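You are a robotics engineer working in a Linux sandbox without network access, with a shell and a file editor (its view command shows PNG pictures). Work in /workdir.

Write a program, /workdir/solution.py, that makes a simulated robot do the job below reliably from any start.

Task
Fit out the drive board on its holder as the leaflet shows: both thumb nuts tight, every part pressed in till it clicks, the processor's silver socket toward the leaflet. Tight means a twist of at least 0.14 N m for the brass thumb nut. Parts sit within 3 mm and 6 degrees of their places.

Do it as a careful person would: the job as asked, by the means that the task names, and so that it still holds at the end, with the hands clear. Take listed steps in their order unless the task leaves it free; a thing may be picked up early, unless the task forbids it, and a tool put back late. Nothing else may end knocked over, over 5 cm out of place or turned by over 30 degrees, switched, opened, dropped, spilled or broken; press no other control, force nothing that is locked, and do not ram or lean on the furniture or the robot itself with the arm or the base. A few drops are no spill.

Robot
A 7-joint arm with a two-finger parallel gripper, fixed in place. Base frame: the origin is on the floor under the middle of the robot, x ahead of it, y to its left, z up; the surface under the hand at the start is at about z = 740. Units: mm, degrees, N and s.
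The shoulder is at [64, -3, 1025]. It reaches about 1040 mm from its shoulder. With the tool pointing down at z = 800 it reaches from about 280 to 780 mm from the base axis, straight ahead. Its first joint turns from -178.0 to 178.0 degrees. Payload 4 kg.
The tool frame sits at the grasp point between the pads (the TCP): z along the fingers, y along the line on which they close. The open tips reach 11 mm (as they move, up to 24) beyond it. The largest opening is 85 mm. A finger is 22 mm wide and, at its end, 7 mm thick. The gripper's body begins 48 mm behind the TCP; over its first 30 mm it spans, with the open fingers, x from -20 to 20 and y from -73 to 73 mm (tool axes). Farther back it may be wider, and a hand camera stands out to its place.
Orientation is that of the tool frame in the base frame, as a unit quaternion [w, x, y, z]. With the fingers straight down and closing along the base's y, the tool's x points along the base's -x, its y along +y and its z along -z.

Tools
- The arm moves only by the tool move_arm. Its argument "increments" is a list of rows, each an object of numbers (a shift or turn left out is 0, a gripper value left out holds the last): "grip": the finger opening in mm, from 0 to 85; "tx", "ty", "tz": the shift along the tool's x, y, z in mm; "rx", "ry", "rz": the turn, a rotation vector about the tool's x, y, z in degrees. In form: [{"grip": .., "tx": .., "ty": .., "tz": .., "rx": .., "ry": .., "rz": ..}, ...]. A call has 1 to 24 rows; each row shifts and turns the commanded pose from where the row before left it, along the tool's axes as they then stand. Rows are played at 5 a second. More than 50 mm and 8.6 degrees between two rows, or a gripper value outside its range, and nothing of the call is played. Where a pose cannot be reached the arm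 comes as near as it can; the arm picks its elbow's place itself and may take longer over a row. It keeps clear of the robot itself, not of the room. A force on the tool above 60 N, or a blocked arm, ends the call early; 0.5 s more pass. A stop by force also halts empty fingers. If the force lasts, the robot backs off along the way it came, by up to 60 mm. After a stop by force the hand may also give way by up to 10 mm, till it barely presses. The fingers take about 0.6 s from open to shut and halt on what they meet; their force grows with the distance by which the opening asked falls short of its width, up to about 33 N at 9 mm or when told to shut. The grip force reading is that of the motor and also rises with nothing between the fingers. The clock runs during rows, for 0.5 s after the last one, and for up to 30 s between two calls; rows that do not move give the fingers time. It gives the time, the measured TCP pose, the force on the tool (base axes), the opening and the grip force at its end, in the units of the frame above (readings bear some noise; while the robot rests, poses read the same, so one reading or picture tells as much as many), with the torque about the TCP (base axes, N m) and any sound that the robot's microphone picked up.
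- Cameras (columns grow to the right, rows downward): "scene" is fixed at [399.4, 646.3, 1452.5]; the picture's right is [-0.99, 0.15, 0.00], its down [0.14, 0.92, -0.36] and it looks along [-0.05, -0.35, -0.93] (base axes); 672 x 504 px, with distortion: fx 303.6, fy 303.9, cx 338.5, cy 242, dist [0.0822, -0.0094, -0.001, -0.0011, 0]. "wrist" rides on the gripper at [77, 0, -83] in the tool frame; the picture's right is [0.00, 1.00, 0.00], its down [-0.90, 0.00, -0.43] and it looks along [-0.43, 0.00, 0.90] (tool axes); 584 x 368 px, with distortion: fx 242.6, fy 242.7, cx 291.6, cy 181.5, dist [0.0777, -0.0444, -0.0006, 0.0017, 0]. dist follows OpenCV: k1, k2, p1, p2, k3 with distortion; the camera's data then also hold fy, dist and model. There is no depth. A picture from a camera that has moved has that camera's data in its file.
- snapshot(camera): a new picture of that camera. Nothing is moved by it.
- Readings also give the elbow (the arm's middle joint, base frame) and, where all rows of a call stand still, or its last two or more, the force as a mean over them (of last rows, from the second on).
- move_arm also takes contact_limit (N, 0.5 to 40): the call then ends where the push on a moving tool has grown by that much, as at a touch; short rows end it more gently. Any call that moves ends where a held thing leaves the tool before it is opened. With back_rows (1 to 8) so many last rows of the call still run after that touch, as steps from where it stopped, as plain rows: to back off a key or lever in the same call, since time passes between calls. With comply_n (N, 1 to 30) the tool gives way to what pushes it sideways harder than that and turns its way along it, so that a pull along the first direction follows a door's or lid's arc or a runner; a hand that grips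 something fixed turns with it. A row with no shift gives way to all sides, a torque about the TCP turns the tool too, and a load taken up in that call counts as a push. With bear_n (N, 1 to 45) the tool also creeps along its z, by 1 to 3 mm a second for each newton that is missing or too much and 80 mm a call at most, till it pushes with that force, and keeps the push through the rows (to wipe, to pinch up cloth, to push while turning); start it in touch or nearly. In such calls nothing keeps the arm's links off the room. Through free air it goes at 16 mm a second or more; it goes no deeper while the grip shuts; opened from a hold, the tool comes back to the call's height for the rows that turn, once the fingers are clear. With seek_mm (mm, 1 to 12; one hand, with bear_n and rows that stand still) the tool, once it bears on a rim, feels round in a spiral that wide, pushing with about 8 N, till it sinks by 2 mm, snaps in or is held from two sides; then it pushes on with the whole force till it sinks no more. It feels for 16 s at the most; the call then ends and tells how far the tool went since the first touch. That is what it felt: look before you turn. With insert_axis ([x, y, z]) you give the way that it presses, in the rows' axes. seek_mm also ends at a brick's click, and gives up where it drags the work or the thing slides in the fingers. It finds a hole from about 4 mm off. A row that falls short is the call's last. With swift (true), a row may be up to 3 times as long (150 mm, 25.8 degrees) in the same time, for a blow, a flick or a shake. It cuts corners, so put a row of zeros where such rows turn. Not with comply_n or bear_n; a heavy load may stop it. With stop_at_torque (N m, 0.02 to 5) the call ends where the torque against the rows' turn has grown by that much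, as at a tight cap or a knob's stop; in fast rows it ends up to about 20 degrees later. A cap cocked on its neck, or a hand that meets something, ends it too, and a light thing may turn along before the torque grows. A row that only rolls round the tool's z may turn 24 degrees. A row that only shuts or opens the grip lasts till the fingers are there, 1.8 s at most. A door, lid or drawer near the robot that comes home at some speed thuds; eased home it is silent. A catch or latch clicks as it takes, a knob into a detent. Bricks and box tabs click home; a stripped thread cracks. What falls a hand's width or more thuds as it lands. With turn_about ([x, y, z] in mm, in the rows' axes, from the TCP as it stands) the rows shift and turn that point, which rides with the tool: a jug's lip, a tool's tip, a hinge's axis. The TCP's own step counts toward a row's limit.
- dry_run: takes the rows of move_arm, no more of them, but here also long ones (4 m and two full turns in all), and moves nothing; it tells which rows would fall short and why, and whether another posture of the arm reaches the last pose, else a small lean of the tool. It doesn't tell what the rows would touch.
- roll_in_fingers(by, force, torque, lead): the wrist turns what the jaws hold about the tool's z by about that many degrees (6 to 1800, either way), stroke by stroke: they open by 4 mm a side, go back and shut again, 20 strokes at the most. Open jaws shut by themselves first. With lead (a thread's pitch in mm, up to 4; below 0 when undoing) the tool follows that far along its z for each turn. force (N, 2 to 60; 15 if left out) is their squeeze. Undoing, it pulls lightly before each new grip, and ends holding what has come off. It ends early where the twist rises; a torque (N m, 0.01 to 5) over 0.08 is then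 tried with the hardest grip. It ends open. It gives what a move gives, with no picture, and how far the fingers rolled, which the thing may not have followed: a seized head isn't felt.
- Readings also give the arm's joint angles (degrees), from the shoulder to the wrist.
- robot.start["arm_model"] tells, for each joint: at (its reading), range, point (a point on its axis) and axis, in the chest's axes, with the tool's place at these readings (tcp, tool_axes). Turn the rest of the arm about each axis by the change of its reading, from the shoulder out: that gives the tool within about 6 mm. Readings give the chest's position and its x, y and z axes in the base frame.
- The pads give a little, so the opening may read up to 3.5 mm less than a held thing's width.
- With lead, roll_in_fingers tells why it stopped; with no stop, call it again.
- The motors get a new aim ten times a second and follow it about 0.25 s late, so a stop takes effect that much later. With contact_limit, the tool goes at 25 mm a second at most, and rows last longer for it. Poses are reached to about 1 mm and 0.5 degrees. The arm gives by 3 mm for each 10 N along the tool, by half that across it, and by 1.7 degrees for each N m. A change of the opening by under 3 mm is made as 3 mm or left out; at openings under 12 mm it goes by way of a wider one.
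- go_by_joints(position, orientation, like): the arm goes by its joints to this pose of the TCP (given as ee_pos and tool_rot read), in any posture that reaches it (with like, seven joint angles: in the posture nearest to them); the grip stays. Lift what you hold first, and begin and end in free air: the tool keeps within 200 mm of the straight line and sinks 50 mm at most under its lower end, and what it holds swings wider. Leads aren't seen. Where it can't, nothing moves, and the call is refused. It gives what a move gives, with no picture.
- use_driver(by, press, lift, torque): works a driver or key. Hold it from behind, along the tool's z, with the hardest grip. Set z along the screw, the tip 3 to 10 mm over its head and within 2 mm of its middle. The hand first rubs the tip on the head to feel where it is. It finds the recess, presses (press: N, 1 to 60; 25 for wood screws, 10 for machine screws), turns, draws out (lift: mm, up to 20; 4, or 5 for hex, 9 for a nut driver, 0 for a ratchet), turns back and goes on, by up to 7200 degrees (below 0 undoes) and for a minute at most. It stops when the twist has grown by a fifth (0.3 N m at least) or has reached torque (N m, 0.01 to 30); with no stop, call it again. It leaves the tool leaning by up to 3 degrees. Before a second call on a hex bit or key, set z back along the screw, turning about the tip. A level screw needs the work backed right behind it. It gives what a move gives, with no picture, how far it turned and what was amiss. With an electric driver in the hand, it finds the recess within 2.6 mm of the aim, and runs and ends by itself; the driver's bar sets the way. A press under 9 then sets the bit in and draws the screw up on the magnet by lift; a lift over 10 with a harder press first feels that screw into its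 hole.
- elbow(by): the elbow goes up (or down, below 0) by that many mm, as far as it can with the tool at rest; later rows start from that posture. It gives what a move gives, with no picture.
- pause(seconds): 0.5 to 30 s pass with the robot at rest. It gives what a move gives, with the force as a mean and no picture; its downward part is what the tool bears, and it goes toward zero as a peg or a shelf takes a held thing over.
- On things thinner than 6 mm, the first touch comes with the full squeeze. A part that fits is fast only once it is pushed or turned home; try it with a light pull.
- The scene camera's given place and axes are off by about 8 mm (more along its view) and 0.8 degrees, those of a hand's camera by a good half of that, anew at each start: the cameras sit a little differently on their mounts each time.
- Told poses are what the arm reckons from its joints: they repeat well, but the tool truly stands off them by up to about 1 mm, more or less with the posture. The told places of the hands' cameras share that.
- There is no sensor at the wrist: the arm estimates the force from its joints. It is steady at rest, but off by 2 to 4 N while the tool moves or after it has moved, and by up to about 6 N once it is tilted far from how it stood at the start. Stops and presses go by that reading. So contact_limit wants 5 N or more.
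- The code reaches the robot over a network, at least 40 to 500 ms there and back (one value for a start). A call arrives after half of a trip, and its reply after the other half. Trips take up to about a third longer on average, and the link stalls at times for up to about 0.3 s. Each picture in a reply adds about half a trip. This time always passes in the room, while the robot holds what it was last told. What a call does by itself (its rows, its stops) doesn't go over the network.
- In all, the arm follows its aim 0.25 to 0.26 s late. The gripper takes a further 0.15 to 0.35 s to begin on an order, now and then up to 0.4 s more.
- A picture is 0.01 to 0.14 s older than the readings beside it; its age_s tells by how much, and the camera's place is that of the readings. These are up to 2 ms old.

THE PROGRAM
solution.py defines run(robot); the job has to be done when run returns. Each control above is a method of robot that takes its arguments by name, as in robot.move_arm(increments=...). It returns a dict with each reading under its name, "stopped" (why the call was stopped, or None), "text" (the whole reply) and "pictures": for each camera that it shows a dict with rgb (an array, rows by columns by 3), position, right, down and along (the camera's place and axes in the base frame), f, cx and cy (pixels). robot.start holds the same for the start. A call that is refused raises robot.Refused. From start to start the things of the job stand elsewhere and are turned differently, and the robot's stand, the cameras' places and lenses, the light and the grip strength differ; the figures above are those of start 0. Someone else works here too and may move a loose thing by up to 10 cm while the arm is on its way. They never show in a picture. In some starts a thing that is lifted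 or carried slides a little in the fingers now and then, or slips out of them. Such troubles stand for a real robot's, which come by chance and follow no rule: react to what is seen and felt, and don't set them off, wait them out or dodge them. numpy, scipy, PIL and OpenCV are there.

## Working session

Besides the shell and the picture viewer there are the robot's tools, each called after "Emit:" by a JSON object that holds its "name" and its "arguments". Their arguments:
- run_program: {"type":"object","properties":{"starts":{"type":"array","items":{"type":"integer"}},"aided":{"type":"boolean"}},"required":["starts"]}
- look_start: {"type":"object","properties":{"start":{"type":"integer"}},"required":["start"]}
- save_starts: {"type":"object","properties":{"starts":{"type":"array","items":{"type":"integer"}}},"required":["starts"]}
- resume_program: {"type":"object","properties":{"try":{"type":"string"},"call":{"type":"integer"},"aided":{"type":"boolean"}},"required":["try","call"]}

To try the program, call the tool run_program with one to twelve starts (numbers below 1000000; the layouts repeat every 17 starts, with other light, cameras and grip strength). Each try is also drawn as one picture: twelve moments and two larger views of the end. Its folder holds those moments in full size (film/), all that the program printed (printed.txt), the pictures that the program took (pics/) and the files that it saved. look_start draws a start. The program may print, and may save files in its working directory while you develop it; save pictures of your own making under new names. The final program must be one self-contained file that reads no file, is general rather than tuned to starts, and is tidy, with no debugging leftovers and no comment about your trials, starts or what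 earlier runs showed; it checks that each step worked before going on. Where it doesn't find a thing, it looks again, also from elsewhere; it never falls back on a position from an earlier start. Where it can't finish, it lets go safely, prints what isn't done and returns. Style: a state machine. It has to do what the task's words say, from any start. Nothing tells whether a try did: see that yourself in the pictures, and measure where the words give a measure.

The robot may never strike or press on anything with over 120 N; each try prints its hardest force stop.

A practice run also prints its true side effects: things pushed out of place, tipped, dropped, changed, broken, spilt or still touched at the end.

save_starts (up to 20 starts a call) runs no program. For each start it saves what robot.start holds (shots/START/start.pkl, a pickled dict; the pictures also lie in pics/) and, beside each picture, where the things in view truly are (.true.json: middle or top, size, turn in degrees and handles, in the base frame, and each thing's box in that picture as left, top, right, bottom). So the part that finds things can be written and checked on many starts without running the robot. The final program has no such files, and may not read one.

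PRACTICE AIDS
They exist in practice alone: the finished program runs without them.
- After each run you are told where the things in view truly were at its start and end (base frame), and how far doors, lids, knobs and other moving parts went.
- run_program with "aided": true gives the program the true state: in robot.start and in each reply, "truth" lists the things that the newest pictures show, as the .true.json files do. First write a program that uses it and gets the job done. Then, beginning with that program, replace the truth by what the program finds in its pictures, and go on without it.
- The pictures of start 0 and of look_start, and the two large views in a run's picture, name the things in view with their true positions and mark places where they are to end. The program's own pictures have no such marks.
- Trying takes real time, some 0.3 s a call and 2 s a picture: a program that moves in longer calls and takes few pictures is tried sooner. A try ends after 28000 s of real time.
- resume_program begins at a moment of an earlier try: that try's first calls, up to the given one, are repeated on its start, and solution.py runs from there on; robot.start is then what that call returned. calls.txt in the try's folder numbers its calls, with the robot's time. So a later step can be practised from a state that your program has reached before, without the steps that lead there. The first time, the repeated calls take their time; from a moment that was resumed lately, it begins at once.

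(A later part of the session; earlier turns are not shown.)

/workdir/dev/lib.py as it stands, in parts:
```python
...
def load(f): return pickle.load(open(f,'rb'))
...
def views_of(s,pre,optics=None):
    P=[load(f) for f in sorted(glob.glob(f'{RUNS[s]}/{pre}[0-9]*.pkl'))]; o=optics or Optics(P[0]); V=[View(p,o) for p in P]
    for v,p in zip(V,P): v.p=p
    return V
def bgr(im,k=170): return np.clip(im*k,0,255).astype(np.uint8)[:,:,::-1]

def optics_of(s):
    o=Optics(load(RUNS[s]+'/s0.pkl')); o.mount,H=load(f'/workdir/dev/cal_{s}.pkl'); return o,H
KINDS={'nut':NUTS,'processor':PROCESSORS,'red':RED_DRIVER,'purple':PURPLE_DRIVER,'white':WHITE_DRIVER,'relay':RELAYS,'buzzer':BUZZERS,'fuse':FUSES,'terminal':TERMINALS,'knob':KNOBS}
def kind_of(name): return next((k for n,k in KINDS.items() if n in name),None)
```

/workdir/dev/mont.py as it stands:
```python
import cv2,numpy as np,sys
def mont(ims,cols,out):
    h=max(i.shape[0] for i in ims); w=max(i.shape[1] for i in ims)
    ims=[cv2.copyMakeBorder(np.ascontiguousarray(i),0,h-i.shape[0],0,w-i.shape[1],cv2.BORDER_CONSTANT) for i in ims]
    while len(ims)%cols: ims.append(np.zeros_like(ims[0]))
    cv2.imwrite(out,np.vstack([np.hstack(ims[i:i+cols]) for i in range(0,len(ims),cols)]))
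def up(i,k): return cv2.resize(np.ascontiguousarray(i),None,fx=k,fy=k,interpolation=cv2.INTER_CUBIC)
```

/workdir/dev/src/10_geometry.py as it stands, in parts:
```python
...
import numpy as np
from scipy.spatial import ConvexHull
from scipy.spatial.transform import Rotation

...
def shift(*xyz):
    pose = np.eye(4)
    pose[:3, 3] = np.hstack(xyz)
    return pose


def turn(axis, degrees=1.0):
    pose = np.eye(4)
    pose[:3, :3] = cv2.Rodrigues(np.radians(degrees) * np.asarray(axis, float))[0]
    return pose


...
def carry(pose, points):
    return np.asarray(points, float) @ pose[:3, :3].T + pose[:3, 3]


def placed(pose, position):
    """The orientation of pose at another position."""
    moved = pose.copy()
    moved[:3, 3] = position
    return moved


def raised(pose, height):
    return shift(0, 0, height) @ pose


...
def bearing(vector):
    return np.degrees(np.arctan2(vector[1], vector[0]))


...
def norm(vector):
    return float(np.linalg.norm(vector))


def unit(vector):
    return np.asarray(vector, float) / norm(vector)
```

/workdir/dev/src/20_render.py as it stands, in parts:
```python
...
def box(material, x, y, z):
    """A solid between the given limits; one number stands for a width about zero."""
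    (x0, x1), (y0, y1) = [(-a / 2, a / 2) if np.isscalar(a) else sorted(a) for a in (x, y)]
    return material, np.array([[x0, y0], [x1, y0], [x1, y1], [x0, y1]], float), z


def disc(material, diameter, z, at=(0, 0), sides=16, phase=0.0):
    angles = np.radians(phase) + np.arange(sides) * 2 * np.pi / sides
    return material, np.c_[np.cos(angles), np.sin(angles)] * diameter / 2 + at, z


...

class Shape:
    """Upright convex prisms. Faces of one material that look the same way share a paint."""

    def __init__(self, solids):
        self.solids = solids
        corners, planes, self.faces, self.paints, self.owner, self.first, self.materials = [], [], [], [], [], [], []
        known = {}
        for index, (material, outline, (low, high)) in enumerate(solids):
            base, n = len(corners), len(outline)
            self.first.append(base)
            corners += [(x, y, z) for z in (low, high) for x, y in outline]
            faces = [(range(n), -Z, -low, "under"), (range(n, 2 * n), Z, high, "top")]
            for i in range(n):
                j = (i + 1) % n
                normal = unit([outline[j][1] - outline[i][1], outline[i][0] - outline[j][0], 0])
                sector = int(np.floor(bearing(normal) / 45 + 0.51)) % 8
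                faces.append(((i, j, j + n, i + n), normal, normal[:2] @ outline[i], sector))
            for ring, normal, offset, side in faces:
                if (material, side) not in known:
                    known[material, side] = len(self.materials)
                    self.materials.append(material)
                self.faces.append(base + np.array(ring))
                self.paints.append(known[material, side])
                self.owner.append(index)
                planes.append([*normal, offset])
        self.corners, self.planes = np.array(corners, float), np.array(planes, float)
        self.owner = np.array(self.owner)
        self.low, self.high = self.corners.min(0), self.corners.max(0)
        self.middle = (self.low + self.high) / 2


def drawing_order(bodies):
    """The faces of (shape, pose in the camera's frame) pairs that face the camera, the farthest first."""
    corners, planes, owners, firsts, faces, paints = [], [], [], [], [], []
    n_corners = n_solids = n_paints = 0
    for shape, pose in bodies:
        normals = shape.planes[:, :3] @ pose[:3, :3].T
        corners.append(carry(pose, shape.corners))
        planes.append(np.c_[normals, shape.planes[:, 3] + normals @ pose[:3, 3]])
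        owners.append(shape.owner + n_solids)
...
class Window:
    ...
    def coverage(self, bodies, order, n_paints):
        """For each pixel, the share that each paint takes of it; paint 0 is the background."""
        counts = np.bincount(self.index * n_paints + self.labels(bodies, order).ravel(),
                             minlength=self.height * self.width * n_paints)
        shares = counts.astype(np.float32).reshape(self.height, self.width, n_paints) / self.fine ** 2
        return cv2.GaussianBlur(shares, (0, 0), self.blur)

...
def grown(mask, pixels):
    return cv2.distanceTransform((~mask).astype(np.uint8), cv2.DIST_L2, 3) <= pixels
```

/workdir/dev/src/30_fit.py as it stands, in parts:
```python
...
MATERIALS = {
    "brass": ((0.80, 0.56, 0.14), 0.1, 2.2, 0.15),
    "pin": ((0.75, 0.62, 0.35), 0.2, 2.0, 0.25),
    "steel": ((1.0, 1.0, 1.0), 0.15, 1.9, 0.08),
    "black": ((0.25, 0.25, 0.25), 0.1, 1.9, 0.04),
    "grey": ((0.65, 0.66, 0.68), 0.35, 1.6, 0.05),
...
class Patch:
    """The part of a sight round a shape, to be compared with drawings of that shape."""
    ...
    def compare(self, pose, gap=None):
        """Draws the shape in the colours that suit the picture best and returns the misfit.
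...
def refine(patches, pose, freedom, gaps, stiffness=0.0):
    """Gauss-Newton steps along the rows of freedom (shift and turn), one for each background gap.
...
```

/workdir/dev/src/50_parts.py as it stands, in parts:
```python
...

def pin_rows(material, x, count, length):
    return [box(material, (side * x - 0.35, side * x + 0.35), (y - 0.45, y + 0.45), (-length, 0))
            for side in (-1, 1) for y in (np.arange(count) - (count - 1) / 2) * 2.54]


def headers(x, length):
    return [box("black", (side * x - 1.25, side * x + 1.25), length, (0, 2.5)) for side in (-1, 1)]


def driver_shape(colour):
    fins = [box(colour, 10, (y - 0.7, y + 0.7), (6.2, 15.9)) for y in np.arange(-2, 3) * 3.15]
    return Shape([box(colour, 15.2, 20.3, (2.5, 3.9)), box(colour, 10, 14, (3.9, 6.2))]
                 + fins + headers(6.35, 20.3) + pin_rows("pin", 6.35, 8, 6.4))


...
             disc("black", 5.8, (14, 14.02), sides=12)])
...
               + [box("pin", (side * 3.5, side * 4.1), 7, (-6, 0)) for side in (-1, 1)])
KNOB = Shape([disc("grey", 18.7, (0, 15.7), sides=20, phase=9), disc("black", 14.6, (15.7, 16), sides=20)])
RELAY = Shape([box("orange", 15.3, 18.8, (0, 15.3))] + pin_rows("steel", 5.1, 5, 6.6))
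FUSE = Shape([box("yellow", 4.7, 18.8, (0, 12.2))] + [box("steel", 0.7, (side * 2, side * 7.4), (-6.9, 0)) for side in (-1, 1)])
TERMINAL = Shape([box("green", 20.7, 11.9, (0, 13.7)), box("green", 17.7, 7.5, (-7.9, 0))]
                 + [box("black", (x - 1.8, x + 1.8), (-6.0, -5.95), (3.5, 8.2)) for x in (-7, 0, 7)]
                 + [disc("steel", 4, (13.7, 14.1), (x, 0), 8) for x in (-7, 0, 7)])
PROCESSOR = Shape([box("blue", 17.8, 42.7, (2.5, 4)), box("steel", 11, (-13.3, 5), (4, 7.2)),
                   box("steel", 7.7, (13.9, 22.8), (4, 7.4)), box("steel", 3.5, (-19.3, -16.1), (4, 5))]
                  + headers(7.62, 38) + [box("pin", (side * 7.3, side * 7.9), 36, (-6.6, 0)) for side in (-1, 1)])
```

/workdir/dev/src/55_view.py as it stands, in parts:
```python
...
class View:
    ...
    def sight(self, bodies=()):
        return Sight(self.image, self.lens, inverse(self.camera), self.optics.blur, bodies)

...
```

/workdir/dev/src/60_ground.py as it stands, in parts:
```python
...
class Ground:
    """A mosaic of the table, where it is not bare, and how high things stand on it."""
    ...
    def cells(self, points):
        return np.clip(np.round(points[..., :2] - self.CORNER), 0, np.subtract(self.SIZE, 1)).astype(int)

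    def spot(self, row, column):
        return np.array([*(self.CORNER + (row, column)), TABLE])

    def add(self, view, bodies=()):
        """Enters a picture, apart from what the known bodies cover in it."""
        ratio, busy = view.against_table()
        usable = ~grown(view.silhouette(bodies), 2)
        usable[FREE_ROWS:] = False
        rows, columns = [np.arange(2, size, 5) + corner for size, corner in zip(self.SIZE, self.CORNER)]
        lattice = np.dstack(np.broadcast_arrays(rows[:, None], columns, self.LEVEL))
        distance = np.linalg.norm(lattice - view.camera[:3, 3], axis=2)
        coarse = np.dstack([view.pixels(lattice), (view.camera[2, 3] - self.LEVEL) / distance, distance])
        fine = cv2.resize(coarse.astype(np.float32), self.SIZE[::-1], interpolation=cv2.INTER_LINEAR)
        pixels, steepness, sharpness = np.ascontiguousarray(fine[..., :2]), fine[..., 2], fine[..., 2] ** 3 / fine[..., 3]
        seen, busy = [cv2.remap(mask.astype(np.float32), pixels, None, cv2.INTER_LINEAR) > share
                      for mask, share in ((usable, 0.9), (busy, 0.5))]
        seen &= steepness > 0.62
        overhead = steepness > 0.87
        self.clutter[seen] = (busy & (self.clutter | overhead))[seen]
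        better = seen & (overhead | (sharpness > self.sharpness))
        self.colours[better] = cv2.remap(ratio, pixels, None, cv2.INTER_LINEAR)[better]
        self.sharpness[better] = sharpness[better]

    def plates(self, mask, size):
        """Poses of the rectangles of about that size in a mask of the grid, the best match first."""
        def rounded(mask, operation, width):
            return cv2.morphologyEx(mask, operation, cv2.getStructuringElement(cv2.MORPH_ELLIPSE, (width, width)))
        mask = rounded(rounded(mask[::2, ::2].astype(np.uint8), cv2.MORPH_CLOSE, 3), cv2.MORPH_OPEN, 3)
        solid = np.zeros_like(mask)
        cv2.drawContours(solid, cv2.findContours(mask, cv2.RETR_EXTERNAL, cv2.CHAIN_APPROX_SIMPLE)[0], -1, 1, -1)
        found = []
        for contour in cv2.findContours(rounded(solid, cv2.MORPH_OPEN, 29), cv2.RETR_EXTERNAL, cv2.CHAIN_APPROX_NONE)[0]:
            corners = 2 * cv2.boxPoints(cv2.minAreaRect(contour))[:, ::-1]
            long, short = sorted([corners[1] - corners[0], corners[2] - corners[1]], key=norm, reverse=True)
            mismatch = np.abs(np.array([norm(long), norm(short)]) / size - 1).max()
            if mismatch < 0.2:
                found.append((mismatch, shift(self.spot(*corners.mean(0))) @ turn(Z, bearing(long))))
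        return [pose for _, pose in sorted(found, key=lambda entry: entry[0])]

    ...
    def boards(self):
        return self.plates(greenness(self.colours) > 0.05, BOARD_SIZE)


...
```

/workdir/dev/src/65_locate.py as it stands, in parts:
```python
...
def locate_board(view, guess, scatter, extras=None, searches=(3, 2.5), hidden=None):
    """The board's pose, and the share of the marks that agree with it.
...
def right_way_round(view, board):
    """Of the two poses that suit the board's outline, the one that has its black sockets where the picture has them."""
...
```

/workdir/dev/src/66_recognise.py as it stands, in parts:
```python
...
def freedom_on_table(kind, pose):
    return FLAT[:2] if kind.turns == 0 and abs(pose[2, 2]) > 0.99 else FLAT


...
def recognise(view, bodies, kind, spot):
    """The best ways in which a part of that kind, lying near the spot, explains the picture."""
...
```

```bash
cd /workdir/dev; cat > src/53_kinds.py <<'E'
class Kind:
    """A sort of part.

    colour: the material that gives it away; body: width, length, bottom and top of what the jaws can take;
    turns: how often it repeats in a full turn (0 for a round part); rests: the turns that lay it on each
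    side it can rest on; grips: (closing axis, width, height of the fingertips) for fitting it."""

    def __init__(self, name, shape, colour, body, turns, rests, grips):
        self.name, self.shape, self.colour, self.turns, self.grips = name, shape, colour, turns, grips
        self.body = np.array([[-body[0] / 2, -body[1] / 2, body[2]], [body[0] / 2, body[1] / 2, body[3]]])
        self.rests = [self.resting(turn(rest)) for rest in rests]

    def resting(self, pose):
        """That orientation, resting on the plane z = 0 with the part's middle over the origin."""
        pose = placed(pose, np.zeros(3)) @ shift(-self.shape.middle)
        return raised(pose, -carry(pose, self.shape.corners)[:, 2].min())


def driver(colour):
    return Kind(colour + " driver", driver_shape(colour), colour, (15.2, 20.3, 0, 3.9), 2,
                (103 * Y, 0 * Y, 105 * X, 180 * Y), [(X, 10, 4.6)])


NUTS = Kind("thumb nut", NUT, "brass", (21, 21, 5.4, 14), 0, (0 * Y, 50 * Y, 90 * Y, 180 * Y), [(X, 21, 4)])
PROCESSORS = Kind("processor", PROCESSOR, "blue", (17.8, 42.7, 0, 4), 1,
                  (0 * Y, 82 * Y, -82 * Y, 180 * Y), [(X, 17.8, -2.6)])
RED_DRIVER, PURPLE_DRIVER, WHITE_DRIVER = driver("red"), driver("purple"), driver("white")
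BUZZERS = Kind("buzzer", BUZZER, "black", (17, 17, 0, 12), 0, (0 * Y, 90 * Y, 180 * Y), [(X, 17, 2)])
RELAYS = Kind("relay", RELAY, "orange", (15.3, 18.8, 0, 15.3), 2,
              (90 * Y, 0 * Y, 90 * X, 180 * Y), [(X, 15.3, 3), (Y, 18.8, 3)])
FUSES = Kind("fuse", FUSE, "yellow", (4.7, 18.8, 0, 12.2), 2, (90 * Y, 90 * X, 180 * Y), [])
TERMINALS = Kind("terminal block", TERMINAL, "green", (20.7, 11.9, 0, 13.7), 1,
                 (-90 * X, 0 * X, 90 * X, 90 * Y, -90 * Y, 180 * Y), [(X, 20.7, 3), (Y, 11.9, 3)])
KNOBS = Kind("knob", KNOB, "black", (18.7, 18.7, 0, 15.7), 0, (0 * Y, 90 * Y, 180 * Y), [(X, 18.7, 4)])


E
python3 - <<'E'
g=open('src/10_geometry.py').read()
g=g.replace("from scipy.spatial import ConvexHull\n","")
open('src/10_geometry.py','w').write(g)
s=open('src/60_ground.py').read()
s=s.replace('''    def plates(self''','''    def middle(self, spot, reach=24):
        """The middle of the clutter that lies nearest to a spot, or None where the table is bare."""
        low = np.maximum(self.cells(spot) - reach, 0)
        near = self.clutter[low[0]:low[0] + 2 * reach + 1, low[1]:low[1] + 2 * reach + 1].astype(np.uint8)
        near = cv2.morphologyEx(cv2.morphologyEx(near, cv2.MORPH_CLOSE, np.ones((3, 3))), cv2.MORPH_OPEN, np.ones((3, 3)))
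        _, _, stats, centres = cv2.connectedComponentsWithStats(near)
        spots = [self.spot(*(low + centre[::-1])) for centre, area in zip(centres[1:], stats[1:, 4]) if area > 50]
        return min(spots, key=lambda other: norm(other - spot), default=None)

    def plates(self''')
s=s.replace('''        self.clutter[seen] = (busy & (self.clutter | overhead))[seen]
''','''        self.clutter[seen] = (busy & (self.clutter | overhead))[seen]
''')
s=s.replace('''    def add(self, view''','''    def footprint(self, shape, pose):
        """The cells under each solid of a body, as outlines for OpenCV, with the solid's top."""
        for corners in np.split(carry(pose, shape.corners), shape.first[1:]):
            yield cv2.convexHull(self.cells(corners)[:, ::-1].astype(np.int32)), corners[:, 2].max()

    def wipe(self, shape, pose, margin):
        """Takes a known body out of the clutter."""
        mask = np.zeros(self.SIZE, np.uint8)
        for outline, _ in self.footprint(shape, pose):
            cv2.fillConvexPoly(mask, outline, 1)
        self.clutter &= ~grown(mask > 0, margin)

    def add(self, view''')
open('src/60_ground.py','w').write(s)
E
cat > v6.py <<'E'
from lib import *
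res=[]
for s in map(int,sys.argv[2:]):
    o,H=optics_of(s); g=Ground()
    for v in views_of(s,'s',o): g.add(v)
    b=raised(g.boards()[0],1.6); C=views_of(s,'c',o)
    for v in C:
        if 'board' in v.p['target']['name']:
            p,e=locate_board(v,b,[8,8,1,1,1,4],searches=(12,5)); p=right_way_round(v,p); b,e=locate_board(v,p,[2,2,1,1,1,1])
    bodies=[(HOLDER,H),(BOARD,b)]; g.wipe(HOLDER,H,3); g.wipe(BOARD,b,3)
    off=H[:3,3]-np.r_[np.round((H[:2,3]-[20,45])/50)*50+[20,45],740]
    for v in C:
        t=v.p['target']; k=kind_of(t['name'])
        if k is None: continue
        g.add(v,bodies); spot=g.middle(np.r_[t['centre'][:2],740]+np.random.randn(3)*[3,3,0])
        near=[x for x in bodies if norm(x[1][:2,3]-spot[:2])<150]
        t0=time.time(); M=recognise(v,near,k,spot); dt=time.time()-t0; m=M[0]
        c=carry(m.pose,k.shape.corners); d=carry(m.pose,k.shape.middle)-off-t['centre']
        rest=int(np.argmax([r[2,:3]@m.pose[2,:3] for r in k.rests]))
        wrong={}
        if sys.argv[1]=='w':
            for n,k2 in KINDS.items():
                if k2 is not k and (n in ('white','buzzer','knob') or np.random.rand()<0.25): w=recognise(v,near,k2,spot)[0]; wrong[n]=(round(w.flaw,2),round(w.misfit))
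        res.append((s,k.name,rest,d,m.flaw,m.misfit,[round(x.misfit) for x in M[1:]],wrong,dt,m.pose,C.index(v)))
pickle.dump(res,open(f'r{sys.argv[2]}.pkl','wb'))
E
cat > v7.py <<'E'
from lib import *
R=load('r0.pkl')+load('r9.pkl')
for k in KINDS.values():
    r=[x for x in R if x[1]==k.name]; good=[x for x in r if x[2]==0]; D=np.array([x[3] for x in good])
    print(k.name,len(r),'d',np.median(D,0),D.std(0),'flaw',np.percentile([x[4] for x in good],[0,50,90,100]),'t',round(np.mean([x[8] for x in r]),1))
    for x in r:
        if x[2] or norm(x[3][:2])>2.2 or x[4]>0.45: print('    ',x[0],x[2],x[3],round(x[4],2),round(x[5]),x[6])
    n=[n for n in KINDS if KINDS[n] is k][0]
    W=sorted((x[7][n][0],x[1],x[0],x[7][n][1],round(x[5])) for x in R if n in x[7]); print('   wrong',W[:4])
E
export OMP_NUM_THREADS=1; time (python3 v6.py w 0 1 2 3 4 5 6 7 8 &  python3 v6.py w 9 10 11 12 13 14 15 16; wait); python3 v7.py
```

```text
thumb nut 32 d [-0.12 -0.19 -0.06] [0.32 0.31 0.23] flaw [0.08 0.14 0.45 0.65] t 0.9
     2 1 [-0.94 -0.06  1.94] 0.53 -1613 [-1592, -1464, -1424]
     3 1 [1.04 0.67 2.18] 0.34 -1531 [-1515, -1463, -1315]
     4 2 [-0.39 -4.66  3.27] 0.71 -508 [-378, -355, -353]
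     5 0 [-0.29 -0.19 -0.06] 0.46 -1671 [-1509, -1283, -1266]
     5 0 [-0.22 -0.   -0.06] 0.6 -1104 [-987, -974, -966]
     6 1 [ 0.93 -2.74  1.95] 0.6 -1008 [-992, -989, -971]
     8 1 [-0.74  1.44  1.64] 0.36 -1638 [-1636, -1595, -1593]
     10 0 [-0.1  -0.71  0.01] 0.65 -1222 [-1061, -759, -713]
     11 1 [ 0.93 -0.69  1.6 ] 0.39 -1506 [-1472, -1436, -1412]
     12 1 [-0.78  1.34  2.3 ] 0.3 -2030 [-1965, -1910, -1816]
     13 1 [-0.53  0.53  1.6 ] 0.55 -1079 [-1031, -1030, -936]
     16 1 [-0.58  0.8   1.74] 0.33 -1523 [-1499, -1422, -1360]
   wrong [(0.19, 'relay', 5, -1118, -1597), (0.21, 'relay', 0, -1098, -1689), (0.34, 'buzzer', 13, -1379, -2134), (0.35, 'relay', 1, -1006, -1624)]
processor 17 d [-0.15 -0.08 -0.07] [0.41 0.3  0.24] flaw [0.39 0.51 0.65 0.67] t 2.1
     0 0 [-0.15 -0.47  0.36] 0.58 -1579 [-397, -306, -32]
     1 0 [-0.05  0.33  0.04] 0.65 -1504 [264, 460, 504]
     2 0 [ 0.18 -0.51 -0.1 ] 0.51 -3248 [61, 594, 636]
     3 0 [-0.    0.04  0.13] 0.49 -1844 [-239, -54, 232]
     4 0 [-0.44 -0.3  -0.1 ] 0.45 -2849 [-117, 38, 105]
     5 0 [-0.38 -0.08 -0.07] 0.66 -1500 [123, 352, 441]
     6 0 [ 0.59 -0.12 -0.1 ] 0.53 -2346 [-24, 146, 276]
     7 0 [ 0.16  0.01 -0.07] 0.59 -2029 [-166, 28, 348]
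     8 0 [ 0.14 -0.04 -0.41] 0.55 -2115 [79, 85, 355]
     9 0 [-0.83  0.05  0.04] 0.46 -2209 [-53, -30, 370]
     11 0 [-0.2  -0.38 -0.45] 0.67 -1406 [-197, 79, 337]
     12 0 [-0.47 -0.37  0.26] 0.58 -2243 [-179, 383, 493]
     14 0 [ 0.37  0.63 -0.46] 0.5 -2455 [-322, 333, 437]
     15 0 [-0.67 -0.17  0.05] 0.51 -2736 [15, 207, 288]
     16 0 [-0.78  0.22 -0.31] 0.49 -2046 [-197, 53, 57]
   wrong [(0.28, 'buzzer', 4, -3334, -1855), (1.04, 'knob', 3, 58, -1391), (1.05, 'terminal block', 0, 100, -2116), (1.06, 'fuse', 11, 240, -1779)]
red driver 17 d [-0.04 -0.38  0.31] [0.4  0.42 0.24] flaw [0.27 0.35 0.45 0.47] t 1.3
     12 0 [ 0.39 -0.58  0.64] 0.47 -1809 [-812, -612, -519]
     14 0 [ 0.27  0.2  -0.08] 0.47 -1468 [-546, -507, -459]
   wrong [(0.5, 'buzzer', 4, -1358, -1855), (0.5, 'buzzer', 13, -1291, -2134), (0.51, 'purple driver', 1, -1268, -1715), (0.57, 'buzzer', 15, -1094, -2134)]
purple driver 11 d [-0.27 -0.23  0.28] [0.29 0.26 0.21] flaw [0.29 0.4  0.46 0.49] t 1.2
     2 0 [-0.06 -0.38  0.28] 0.49 -1577 [-873, -689, -306]
     4 0 [ 0.1  -0.25  0.28] 0.46 -1308 [-794, -642, -531]
   wrong [(0.36, 'buzzer', 4, -1655, -1855), (0.4, 'red driver', 11, -1629, -1919), (0.41, 'buzzer', 3, -1283, -1878), (0.43, 'red driver', 8, -1508, -1949)]
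white driver 13 d [ 0.25 -0.3   0.38] [0.47 0.38 0.2 ] flaw [0.35 0.46 0.55 0.56] t 1.3
     0 0 [-0.55  0.56  0.74] 0.56 -1039 [-214, -212, -103]
     2 0 [-0.27 -0.25  0.28] 0.52 -1349 [-644, -541, -448]
     6 0 [ 0.5  -0.55  0.28] 0.56 -993 [-472, -321, -320]
     8 0 [ 0.54 -0.21 -0.03] 0.5 -1135 [-288, -277, -260]
     10 0 [ 0.02 -0.81  0.38] 0.46 -1626 [-459, -447, -329]
     12 0 [ 0.5  -0.75  0.64] 0.46 -1469 [-357, -198, -43]
     15 0 [-0.18  0.14  0.43] 0.49 -1398 [-328, -171, -135]
   wrong [(0.13, 'buzzer', 0, -1927, -1650), (0.29, 'buzzer', 14, -1735, -2009), (0.31, 'buzzer', 4, -1776, -1855), (0.35, 'processor', 3, -1254, -1844)]
relay 15 d [ 0.07 -0.46 -0.42] [3.32 3.01 0.26] flaw [0.08 0.18 0.31 0.35] t 0.9
     0 0 [ 0.08 -6.89  0.01] 0.18 -1689 [-1592, -1514, -1495]
     5 0 [-4.49 -4.97 -0.42] 0.18 -1597 [-1595, -1453, -1225]
     7 0 [ 3.9   5.26 -0.42] 0.1 -2252 [-2160, -2080, -2066]
     8 0 [-5.6  -2.53 -0.76] 0.08 -1808 [-1788, -1678, -1666]
     11 0 [-4.42  4.89 -0.8 ] 0.1 -1786 [-1715, -1670, -1648]
     14 0 [ 6.52 -0.11 -0.81] 0.11 -2230 [-2165, -2021, -2018]
     16 0 [ 5.97 -3.29 -0.66] 0.17 -1721 [-1601, -1545, -1373]
   wrong [(0.27, 'buzzer', 6, -1442, -1860), (0.27, 'buzzer', 10, -1935, -2506), (0.27, 'buzzer', 14, -1585, -2009), (0.28, 'buzzer', 12, -1765, -2325)]
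buzzer 15 d [ 0.01 -0.16 -0.06] [0.38 0.39 0.24] flaw [0.02 0.03 0.06 0.07] t 0.5
   wrong [(0.23, 'knob', 3, -1048, -1391), (0.27, 'knob', 0, -1142, -1500), (0.27, 'knob', 1, -1256, -1675), (0.27, 'knob', 5, -1177, -1605)]
fuse 17 d [-0.14 -0.21  0.28] [1.82 3.37 0.83] flaw [0.1  0.17 0.27 0.39] t 0.6
     1 0 [0.08 6.35 0.39] 0.1 -1783 [-1768, -1357, -1313]
     3 0 [ 1.9  -6.3   0.48] 0.11 -1500 [-1455, -1332, -1090]
     6 0 [-3.36 -5.58  0.25] 0.12 -1582 [-1477, -1161, -967]
     12 0 [ 4.93 -3.56  0.61] 0.12 -1977 [-1795, -1175, -1051]
     14 0 [-3.4   5.84 -0.11] 0.27 -1067 [-1002, -992, -921]
     16 0 [-1.77  5.77  0.04] 0.11 -1443 [-1417, -1105, -1024]
   wrong [(0.36, 'relay', 0, -1140, -1689), (0.37, 'buzzer', 6, -1267, -1860), (0.37, 'buzzer', 12, -1574, -2325), (0.4, 'relay', 16, -1070, -1721)]
terminal block 33 d [-0.02 -0.08 -0.09] [0.38 0.4  0.24] flaw [0.06 0.12 0.18 0.19] t 1.8
   wrong [(0.16, 'buzzer', 0, -2431, -1650), (0.46, 'buzzer', 12, -1096, -2325), (0.62, 'knob', 5, -615, -1605), (0.69, 'red driver', 10, -1180, -2432)]
knob 16 d [-0.26 -0.22 -0.08] [0.39 0.37 0.25] flaw [0.02 0.06 0.09 0.09] t 0.4
   wrong [(0.08, 'buzzer', 0, -1826, -1650), (0.11, 'buzzer', 3, -1829, -1878), (0.13, 'buzzer', 7, -2148, -2334), (0.13, 'buzzer', 14, -1871, -2009)]
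real	8m40.780s
user	16m12.718s
sys	0m3.185s
```

```bash
cd /workdir/dev; cat > v8.py <<'E'
from lib import *
R=load('r0.pkl')+load('r9.pkl'); ims=[]
want=[('nut',2),('nut',4),('nut',6),('nut',10),('nut',13),('relay',0),('relay',7),('relay',8),('fuse',1),('fuse',14),('fuse',11),('processor',1),('processor',11),('white',0),('white',6),('red',12),('knob',3),('buzzer',3)]
for n,s in want:
    x=max([x for x in R if x[0]==s and n in x[1]],key=lambda x:x[4]); o,H=optics_of(s); v=views_of(s,'c',o)[x[10]]; k=KINDS[n]
    p=Patch(v.sight([(HOLDER,H)]),k.shape,x[9],9); p.compare(x[9],3); h,w=p.image.shape[:2]
    ims.append(up(bgr(np.vstack([p.image,p.image-p.residual.reshape(h,w,3)])),3))
mont(ims,9,'a.png')
E
python3 v8.py
```

```text
(no output)
```

View /workdir/dev/a.png

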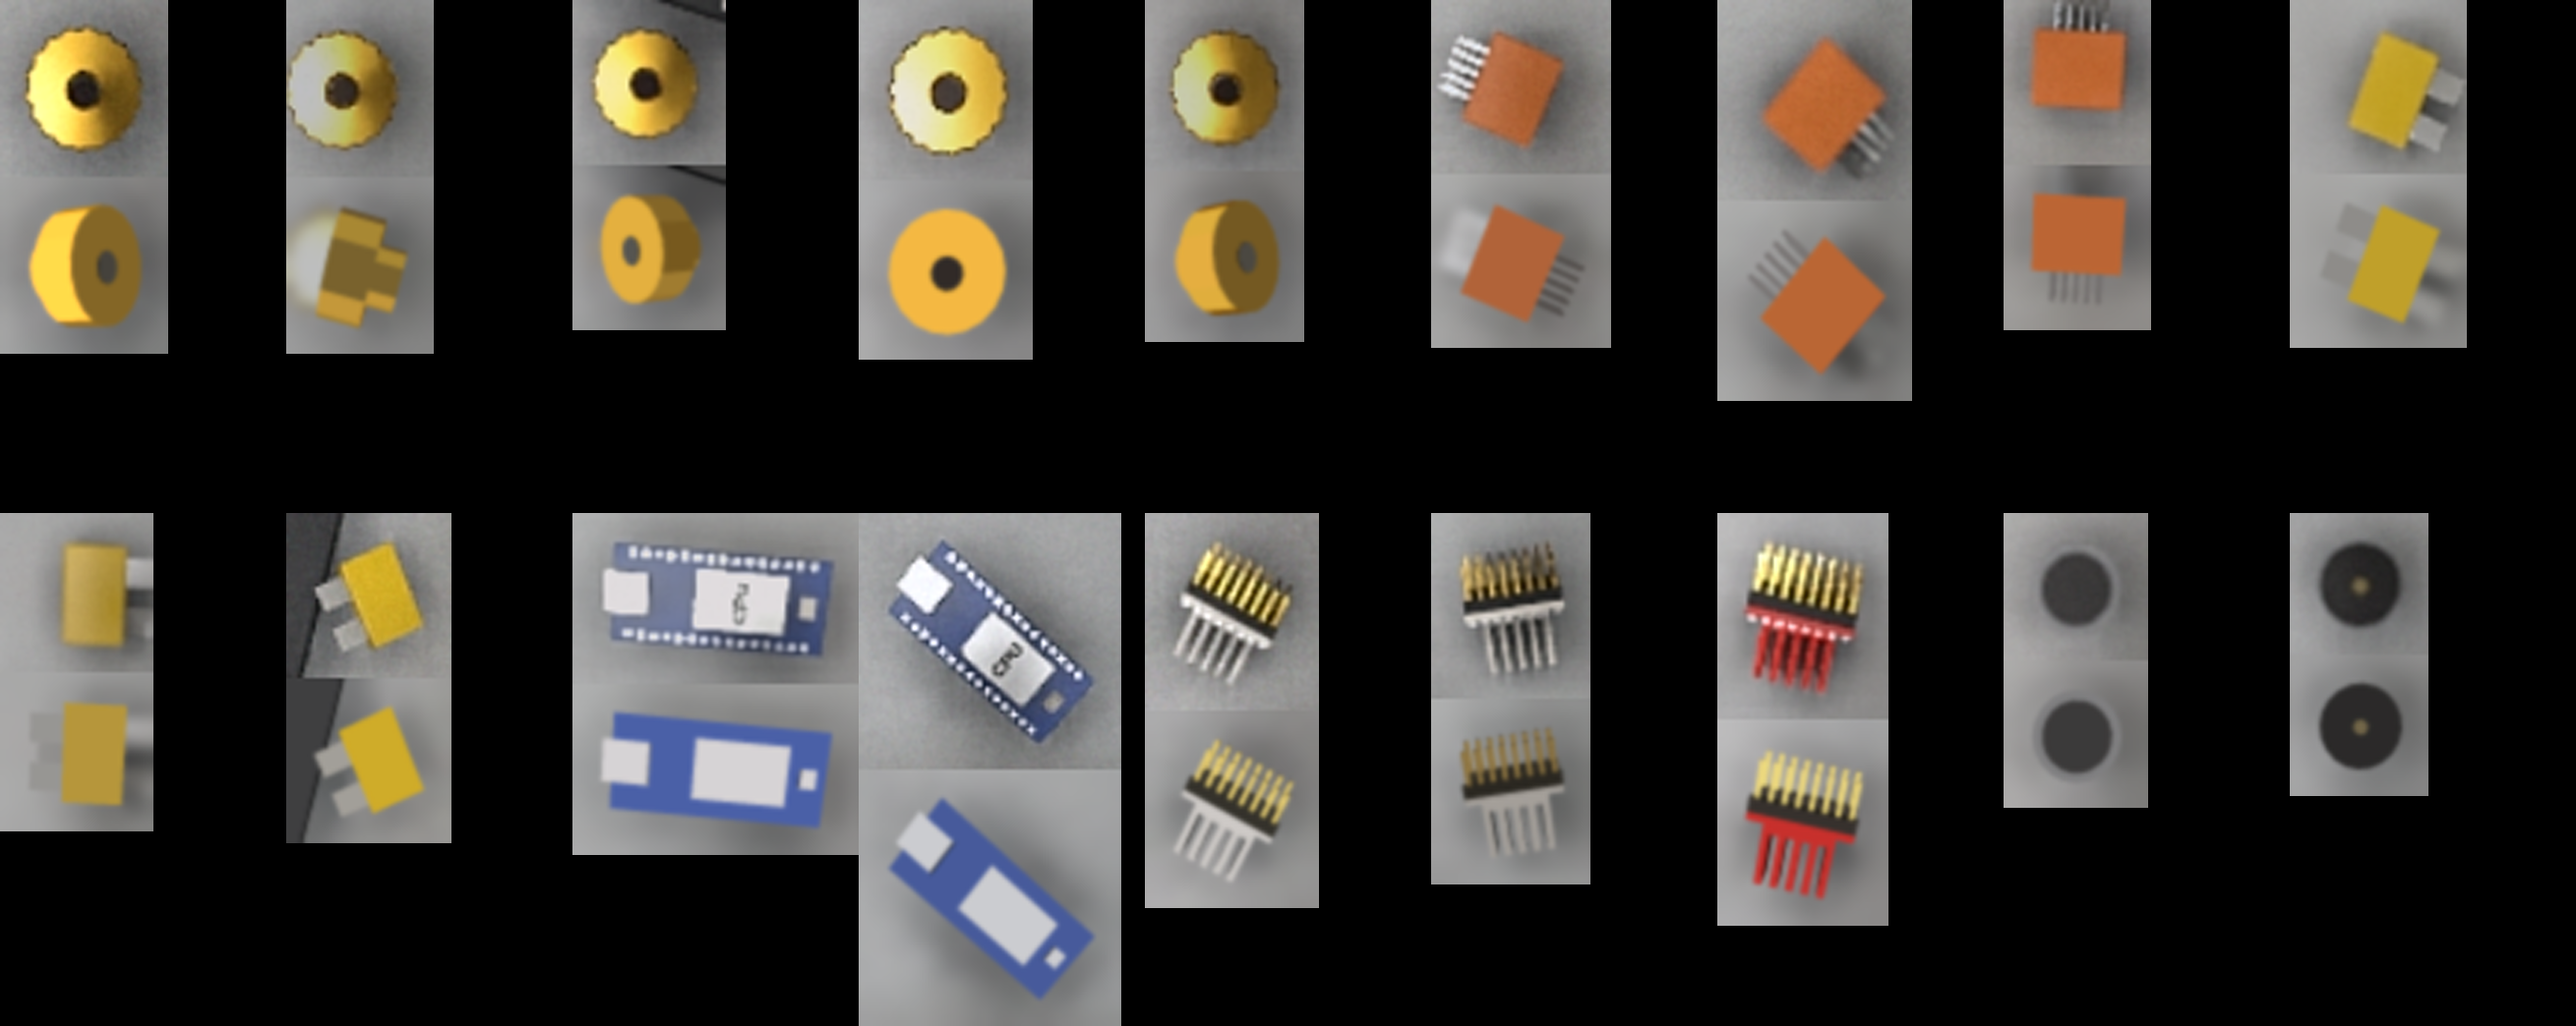

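```bash
cd /workdir/dev; python3 - <<'E'
r=open('src/20_render.py').read()
a=r.index('class Shape:'); b=r.index('def drawing_order')
r=r[:a]+'''class Shape:
    """Upright convex prisms. Faces of one material that look the same way share a paint, unless they gleam."""

    def __init__(self, solids):
        self.faces, self.paints, self.first, self.materials = [], [], [], []
        corners, planes, owners, normals, known = [], [], [], [], {}
        for index, (material, outline, (low, high)) in enumerate(solids):
            base, n = len(corners), len(outline)
            self.first.append(base)
            corners += [(x, y, z) for z in (low, high) for x, y in outline]
            faces = [(range(n), -Z, -low, "under"), (range(n, 2 * n), Z, high, "top")]
            for i in range(n):
                j = (i + 1) % n
                normal = unit([outline[j][1] - outline[i][1], outline[i][0] - outline[j][0], 0])
                sector = int(np.floor(bearing(normal) / 45 + 0.51)) % 8
                faces.append(((i, j, j + n, i + n), normal, normal[:2] @ outline[i], sector))
            for ring, normal, offset, side in faces if high - low > 0.1 else faces[:2]:
                key = (index if material == "gleam" else material, side)
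                if key not in known:
                    known[key] = len(self.materials)
                    self.materials.append(material)
                    normals.append(normal)
                self.faces.append(base + np.array(ring))
                self.paints.append(known[key])
                owners.append(index)
                planes.append([*normal, offset])
        self.corners, self.planes, self.owner, self.normals = map(np.array, (corners, planes, owners, normals))
        self.low, self.high = self.corners.min(0), self.corners.max(0)
        self.middle = (self.low + self.high) / 2


'''+r[b:]
open('src/20_render.py','w').write(r)
p=open('src/50_parts.py').read()
a=p.index('def pin_rows')
p=p[:a]+'''def pin_rows(material, x, count, length):
    return [box(material, (side * x - 0.5, side * x + 0.5), (y - 0.55, y + 0.55), (-length, 0))
            for side in (-1, 1) for y in (np.arange(count) - (count - 1) / 2) * 2.54]


def headers(x, length):
    return [solid for side in (-x, x) for solid in (box("black", (side - 1.25, side + 1.25), length, (0, 2.5)),
                                                    box("solder", (side - 0.85, side + 0.85), length - 1, (4, 4.4)))]


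def driver_shape(colour):
    fins = [box(colour, 10, (y - 0.7, y + 0.7), (6.2, 15.9)) for y in np.arange(-2, 3) * 3.15]
    return Shape([box(colour, 15.2, 20.3, (2.5, 4)), box(colour, 10, 14, (4, 6.2))]
                 + fins + headers(6.35, 20.3) + pin_rows("pin", 6.35, 8, 6.4))


def wedges(diameter, z):
    rim = np.roll(disc("gleam", diameter, z, sides=20, phase=9)[1], 1, axis=0)
    return [("gleam", np.vstack([np.zeros(2), np.roll(rim, -i, axis=0)[:3]]), z) for i in range(0, 20, 2)]


NUT = Shape([disc("brass", 21, (5.4, 14), sides=20, phase=9), disc("brass", 12, (0, 5.4), sides=20, phase=9),
             disc("black", 5.8, (14.02, 14.04)), disc("black", 5.8, (-0.02, 0))] + wedges(20.6, (14, 14.02)))
BUZZER = Shape([disc("black", 17, (0, 12), sides=20, phase=9), disc("gold", 3, (12, 12.02), sides=8)]
               + [box("pin", (side * 3.5, side * 4.1), 7, (-6, 0)) for side in (-1, 1)])
KNOB = Shape([disc("grey", 18.7, (0, 15.7), sides=20, phase=9), disc("black", 14.6, (15.7, 16), sides=20),
              disc("black", 7, (-0.02, 0))])
RELAY = Shape([box("orange", 15.3, 18.8, (0, 15.3))] + pin_rows("steel", 5.1, 5, 6.6))
FUSE = Shape([box("yellow", 4.7, 18.8, (0, 12.2))] + [box("steel", 0.7, (side * 2, side * 7.4), (-6.9, 0)) for side in (-1, 1)])
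TERMINAL = Shape([box("green", 20.7, 11.9, (0, 13.7)), box("green", 17.7, 7.5, (-7.9, 0))]
                 + [box("black", (x - 1.8, x + 1.8), (-6.0, -5.95), (3.5, 8.2)) for x in (-7, 0, 7)]
                 + [disc("steel", 4, (13.7, 14.1), (x, 0), 8) for x in (-7, 0, 7)])
PROCESSOR = Shape([box("blue", 17.8, 42.7, (2.5, 4)), box("steel", 11, (-13.3, 5), (4, 7.2)),
                   box("steel", 7.7, (13.9, 22.8), (4, 7.4)), box("steel", 3.5, (-19.3, -16.1), (4, 5))]
                  + headers(7.62, 38) + [box("pin", (side * 7.3, side * 7.9), 36, (-6.6, 0)) for side in (-1, 1)])

'''
open('src/50_parts.py','w').write(p)
f=open('src/30_fit.py').read()
f=f.replace('''    "pin": (''','''    "gleam": ((1.0, 0.78, 0.34), 0.3, 1.9, 0.45),
    "solder": ((0.9, 0.9, 0.95), 0.3, 1.8, 0.4),
    "pin": (''')
open('src/30_fit.py','w').write(f)
E
cat > v9.py <<'E'
from lib import *
# cache of targets, and the colours of faces that look up in true fits
R=load('r0.pkl')+load('r9.pkl'); import collections; st=collections.defaultdict(list); T=[]
for s in range(17):
    o,H=optics_of(s); g=Ground()
    for v in views_of(s,'s',o): g.add(v)
    b=raised(g.boards()[0],1.6); C=views_of(s,'c',o)
    for v in C:
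        if 'board' in v.p['target']['name']:
            p,e=locate_board(v,b,[8,8,1,1,1,4],searches=(12,5)); p=right_way_round(v,p); b,e=locate_board(v,p,[2,2,1,1,1,1])
    off=H[:3,3]-np.r_[np.round((H[:2,3]-[20,45])/50)*50+[20,45],740]
    bodies=[(HOLDER,H),(BOARD,b)]; g.wipe(HOLDER,H,3); g.wipe(BOARD,b,3)
    for i,v in enumerate(C):
        t=v.p['target']; k=kind_of(t['name'])
        if k is None: continue
        g.add(v,bodies); spot=g.middle(np.r_[t['centre'][:2],740]); c=np.array(t['centre'])+off
        T.append((s,i,t['name'],spot,c,b))
        best=None
        x=[x for x in R if x[0]==s and x[10]==i][0]
        for yaw in (0,180):
            pose=shift(c[0],c[1],740)@turn(Z,yaw+(bearing(x[9][:2,1])-bearing(k.rests[0][:2,1]) if k is not TERMINALS else bearing(x[9][:2,0])))@k.rests[0]
            p=Patch(v.sight([(HOLDER,H)]),k.shape,pose,11); pose,_=refine([p],pose,freedom_on_table(k,pose),(3,2,2,1.5))
            e=p.compare(pose,3)+1000*norm(carry(pose,k.shape.middle)[:2]-c[:2])+(yaw if k in(TERMINALS,PROCESSORS) else 0)*10
            if best is None or e<best[0]: best=(e,pose)
        pose=best[1]; T[-1]+=(pose,); p=Patch(v.sight([(HOLDER,H)]),k.shape,pose,11); p.limits=p.limits*[[0],[9],[9]]; p.compare(pose,3)
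        order,n=drawing_order(p.bodies(pose)); sh=p.window.coverage(p.bodies(pose),order,n).sum((0,1))[1:]
        for j,m in enumerate(k.shape.materials):
            if sh[j]>12 and (pose[:3,:3]@k.shape.normals[j])[2]>0.9: st[m].append(p.colours[j])
pickle.dump(T,open('targets.pkl','wb'))
for m,c in st.items():
    c=np.array(c); h=np.array(MATERIALS[m][0]); sd=c@h/(h@h); stray=np.linalg.norm(c-sd[:,None]*h,axis=1)
    print(m,len(c),'med',np.median(c,0),'shade',np.percentile(sd,[0,3,50,97,100]),'stray',np.percentile(stray,[50,90,100]),MATERIALS[m])
E
python3 v9.py
```

```text
red 17 med [0.88 0.27 0.25] shade [0.75 0.84 1.08 1.3  1.32] stray [0.18 0.24 0.26] ((0.85, 0.14, 0.12), 0.25, 1.5, 0.13)
black 137 med [0.25 0.24 0.22] shade [0.03 0.15 0.94 1.38 1.47] stray [0.02 0.08 0.14] ((0.25, 0.25, 0.25), 0.1, 1.9, 0.04)
solder 58 med [1.33 1.17 1.27] shade [0.86 0.99 1.35 2.22 2.27] stray [0.09 0.21 0.38] ((0.9, 0.9, 0.95), 0.3, 1.8, 0.4)
pin 41 med [0.91 0.77 0.44] shade [0.72 0.83 1.23 1.92 2.11] stray [0.04 0.09 0.26] ((0.75, 0.62, 0.35), 0.2, 2.0, 0.25)
grey 16 med [0.74 0.74 0.75] shade [0.94 0.95 1.12 1.28 1.34] stray [0.01 0.02 0.02] ((0.65, 0.66, 0.68), 0.35, 1.6, 0.05)
white 13 med [1.   0.99 0.96] shade [0.77 0.8  0.99 1.15 1.16] stray [0.02 0.03 0.03] ((1.0, 1.0, 0.98), 0.25, 1.7, 0.06)
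green 33 med [0.44 0.8  0.5 ] shade [0.89 0.9  1.03 1.17 1.19] stray [0.17 0.19 0.2 ] ((0.3, 0.85, 0.42), 0.3, 1.4, 0.13)
yellow 17 med [1.2  1.01 0.41] shade [0.96 0.96 1.08 1.13 1.14] stray [0.2  0.26 0.33] ((1.15, 0.92, 0.2), 0.35, 1.4, 0.16)
steel 49 med [1.26 1.25 1.26] shade [0.44 0.47 1.26 1.57 1.59] stray [0.03 0.04 0.05] ((1.0, 1.0, 1.0), 0.15, 1.9, 0.08)
gold 15 med [0.8  0.72 0.52] shade [0.73 0.73 0.86 1.03 1.05] stray [0.05 0.11 0.12] ((0.95, 0.85, 0.55), 0.4, 1.7, 0.2)
orange 15 med [1.14 0.65 0.38] shade [0.87 0.89 1.05 1.17 1.19] stray [0.15 0.26 0.28] ((1.15, 0.55, 0.25), 0.35, 1.4, 0.13)
brass 32 med [ 0.24  0.05 -0.11] shade [-0.54 -0.47  0.25  0.54  0.65] stray [0.16 0.54 0.85] ((0.8, 0.56, 0.14), 0.1, 2.2, 0.15)
gleam 320 med [0.94 0.73 0.25] shade [0.53 0.64 0.93 1.69 1.82] stray [0.07 0.22 0.68] ((1.0, 0.78, 0.34), 0.3, 1.9, 0.45)
blue 17 med [0.45 0.52 0.75] shade [0.84 0.9  1.16 1.24 1.25] stray [0.28 0.37 0.38] ((0.2, 0.33, 0.75), 0.3, 1.6, 0.2)
purple 11 med [0.54 0.32 0.79] shade [0.95 0.98 1.29 1.52 1.55] stray [0.11 0.15 0.15] ((0.42, 0.17, 0.62), 0.25, 1.7, 0.13)
```

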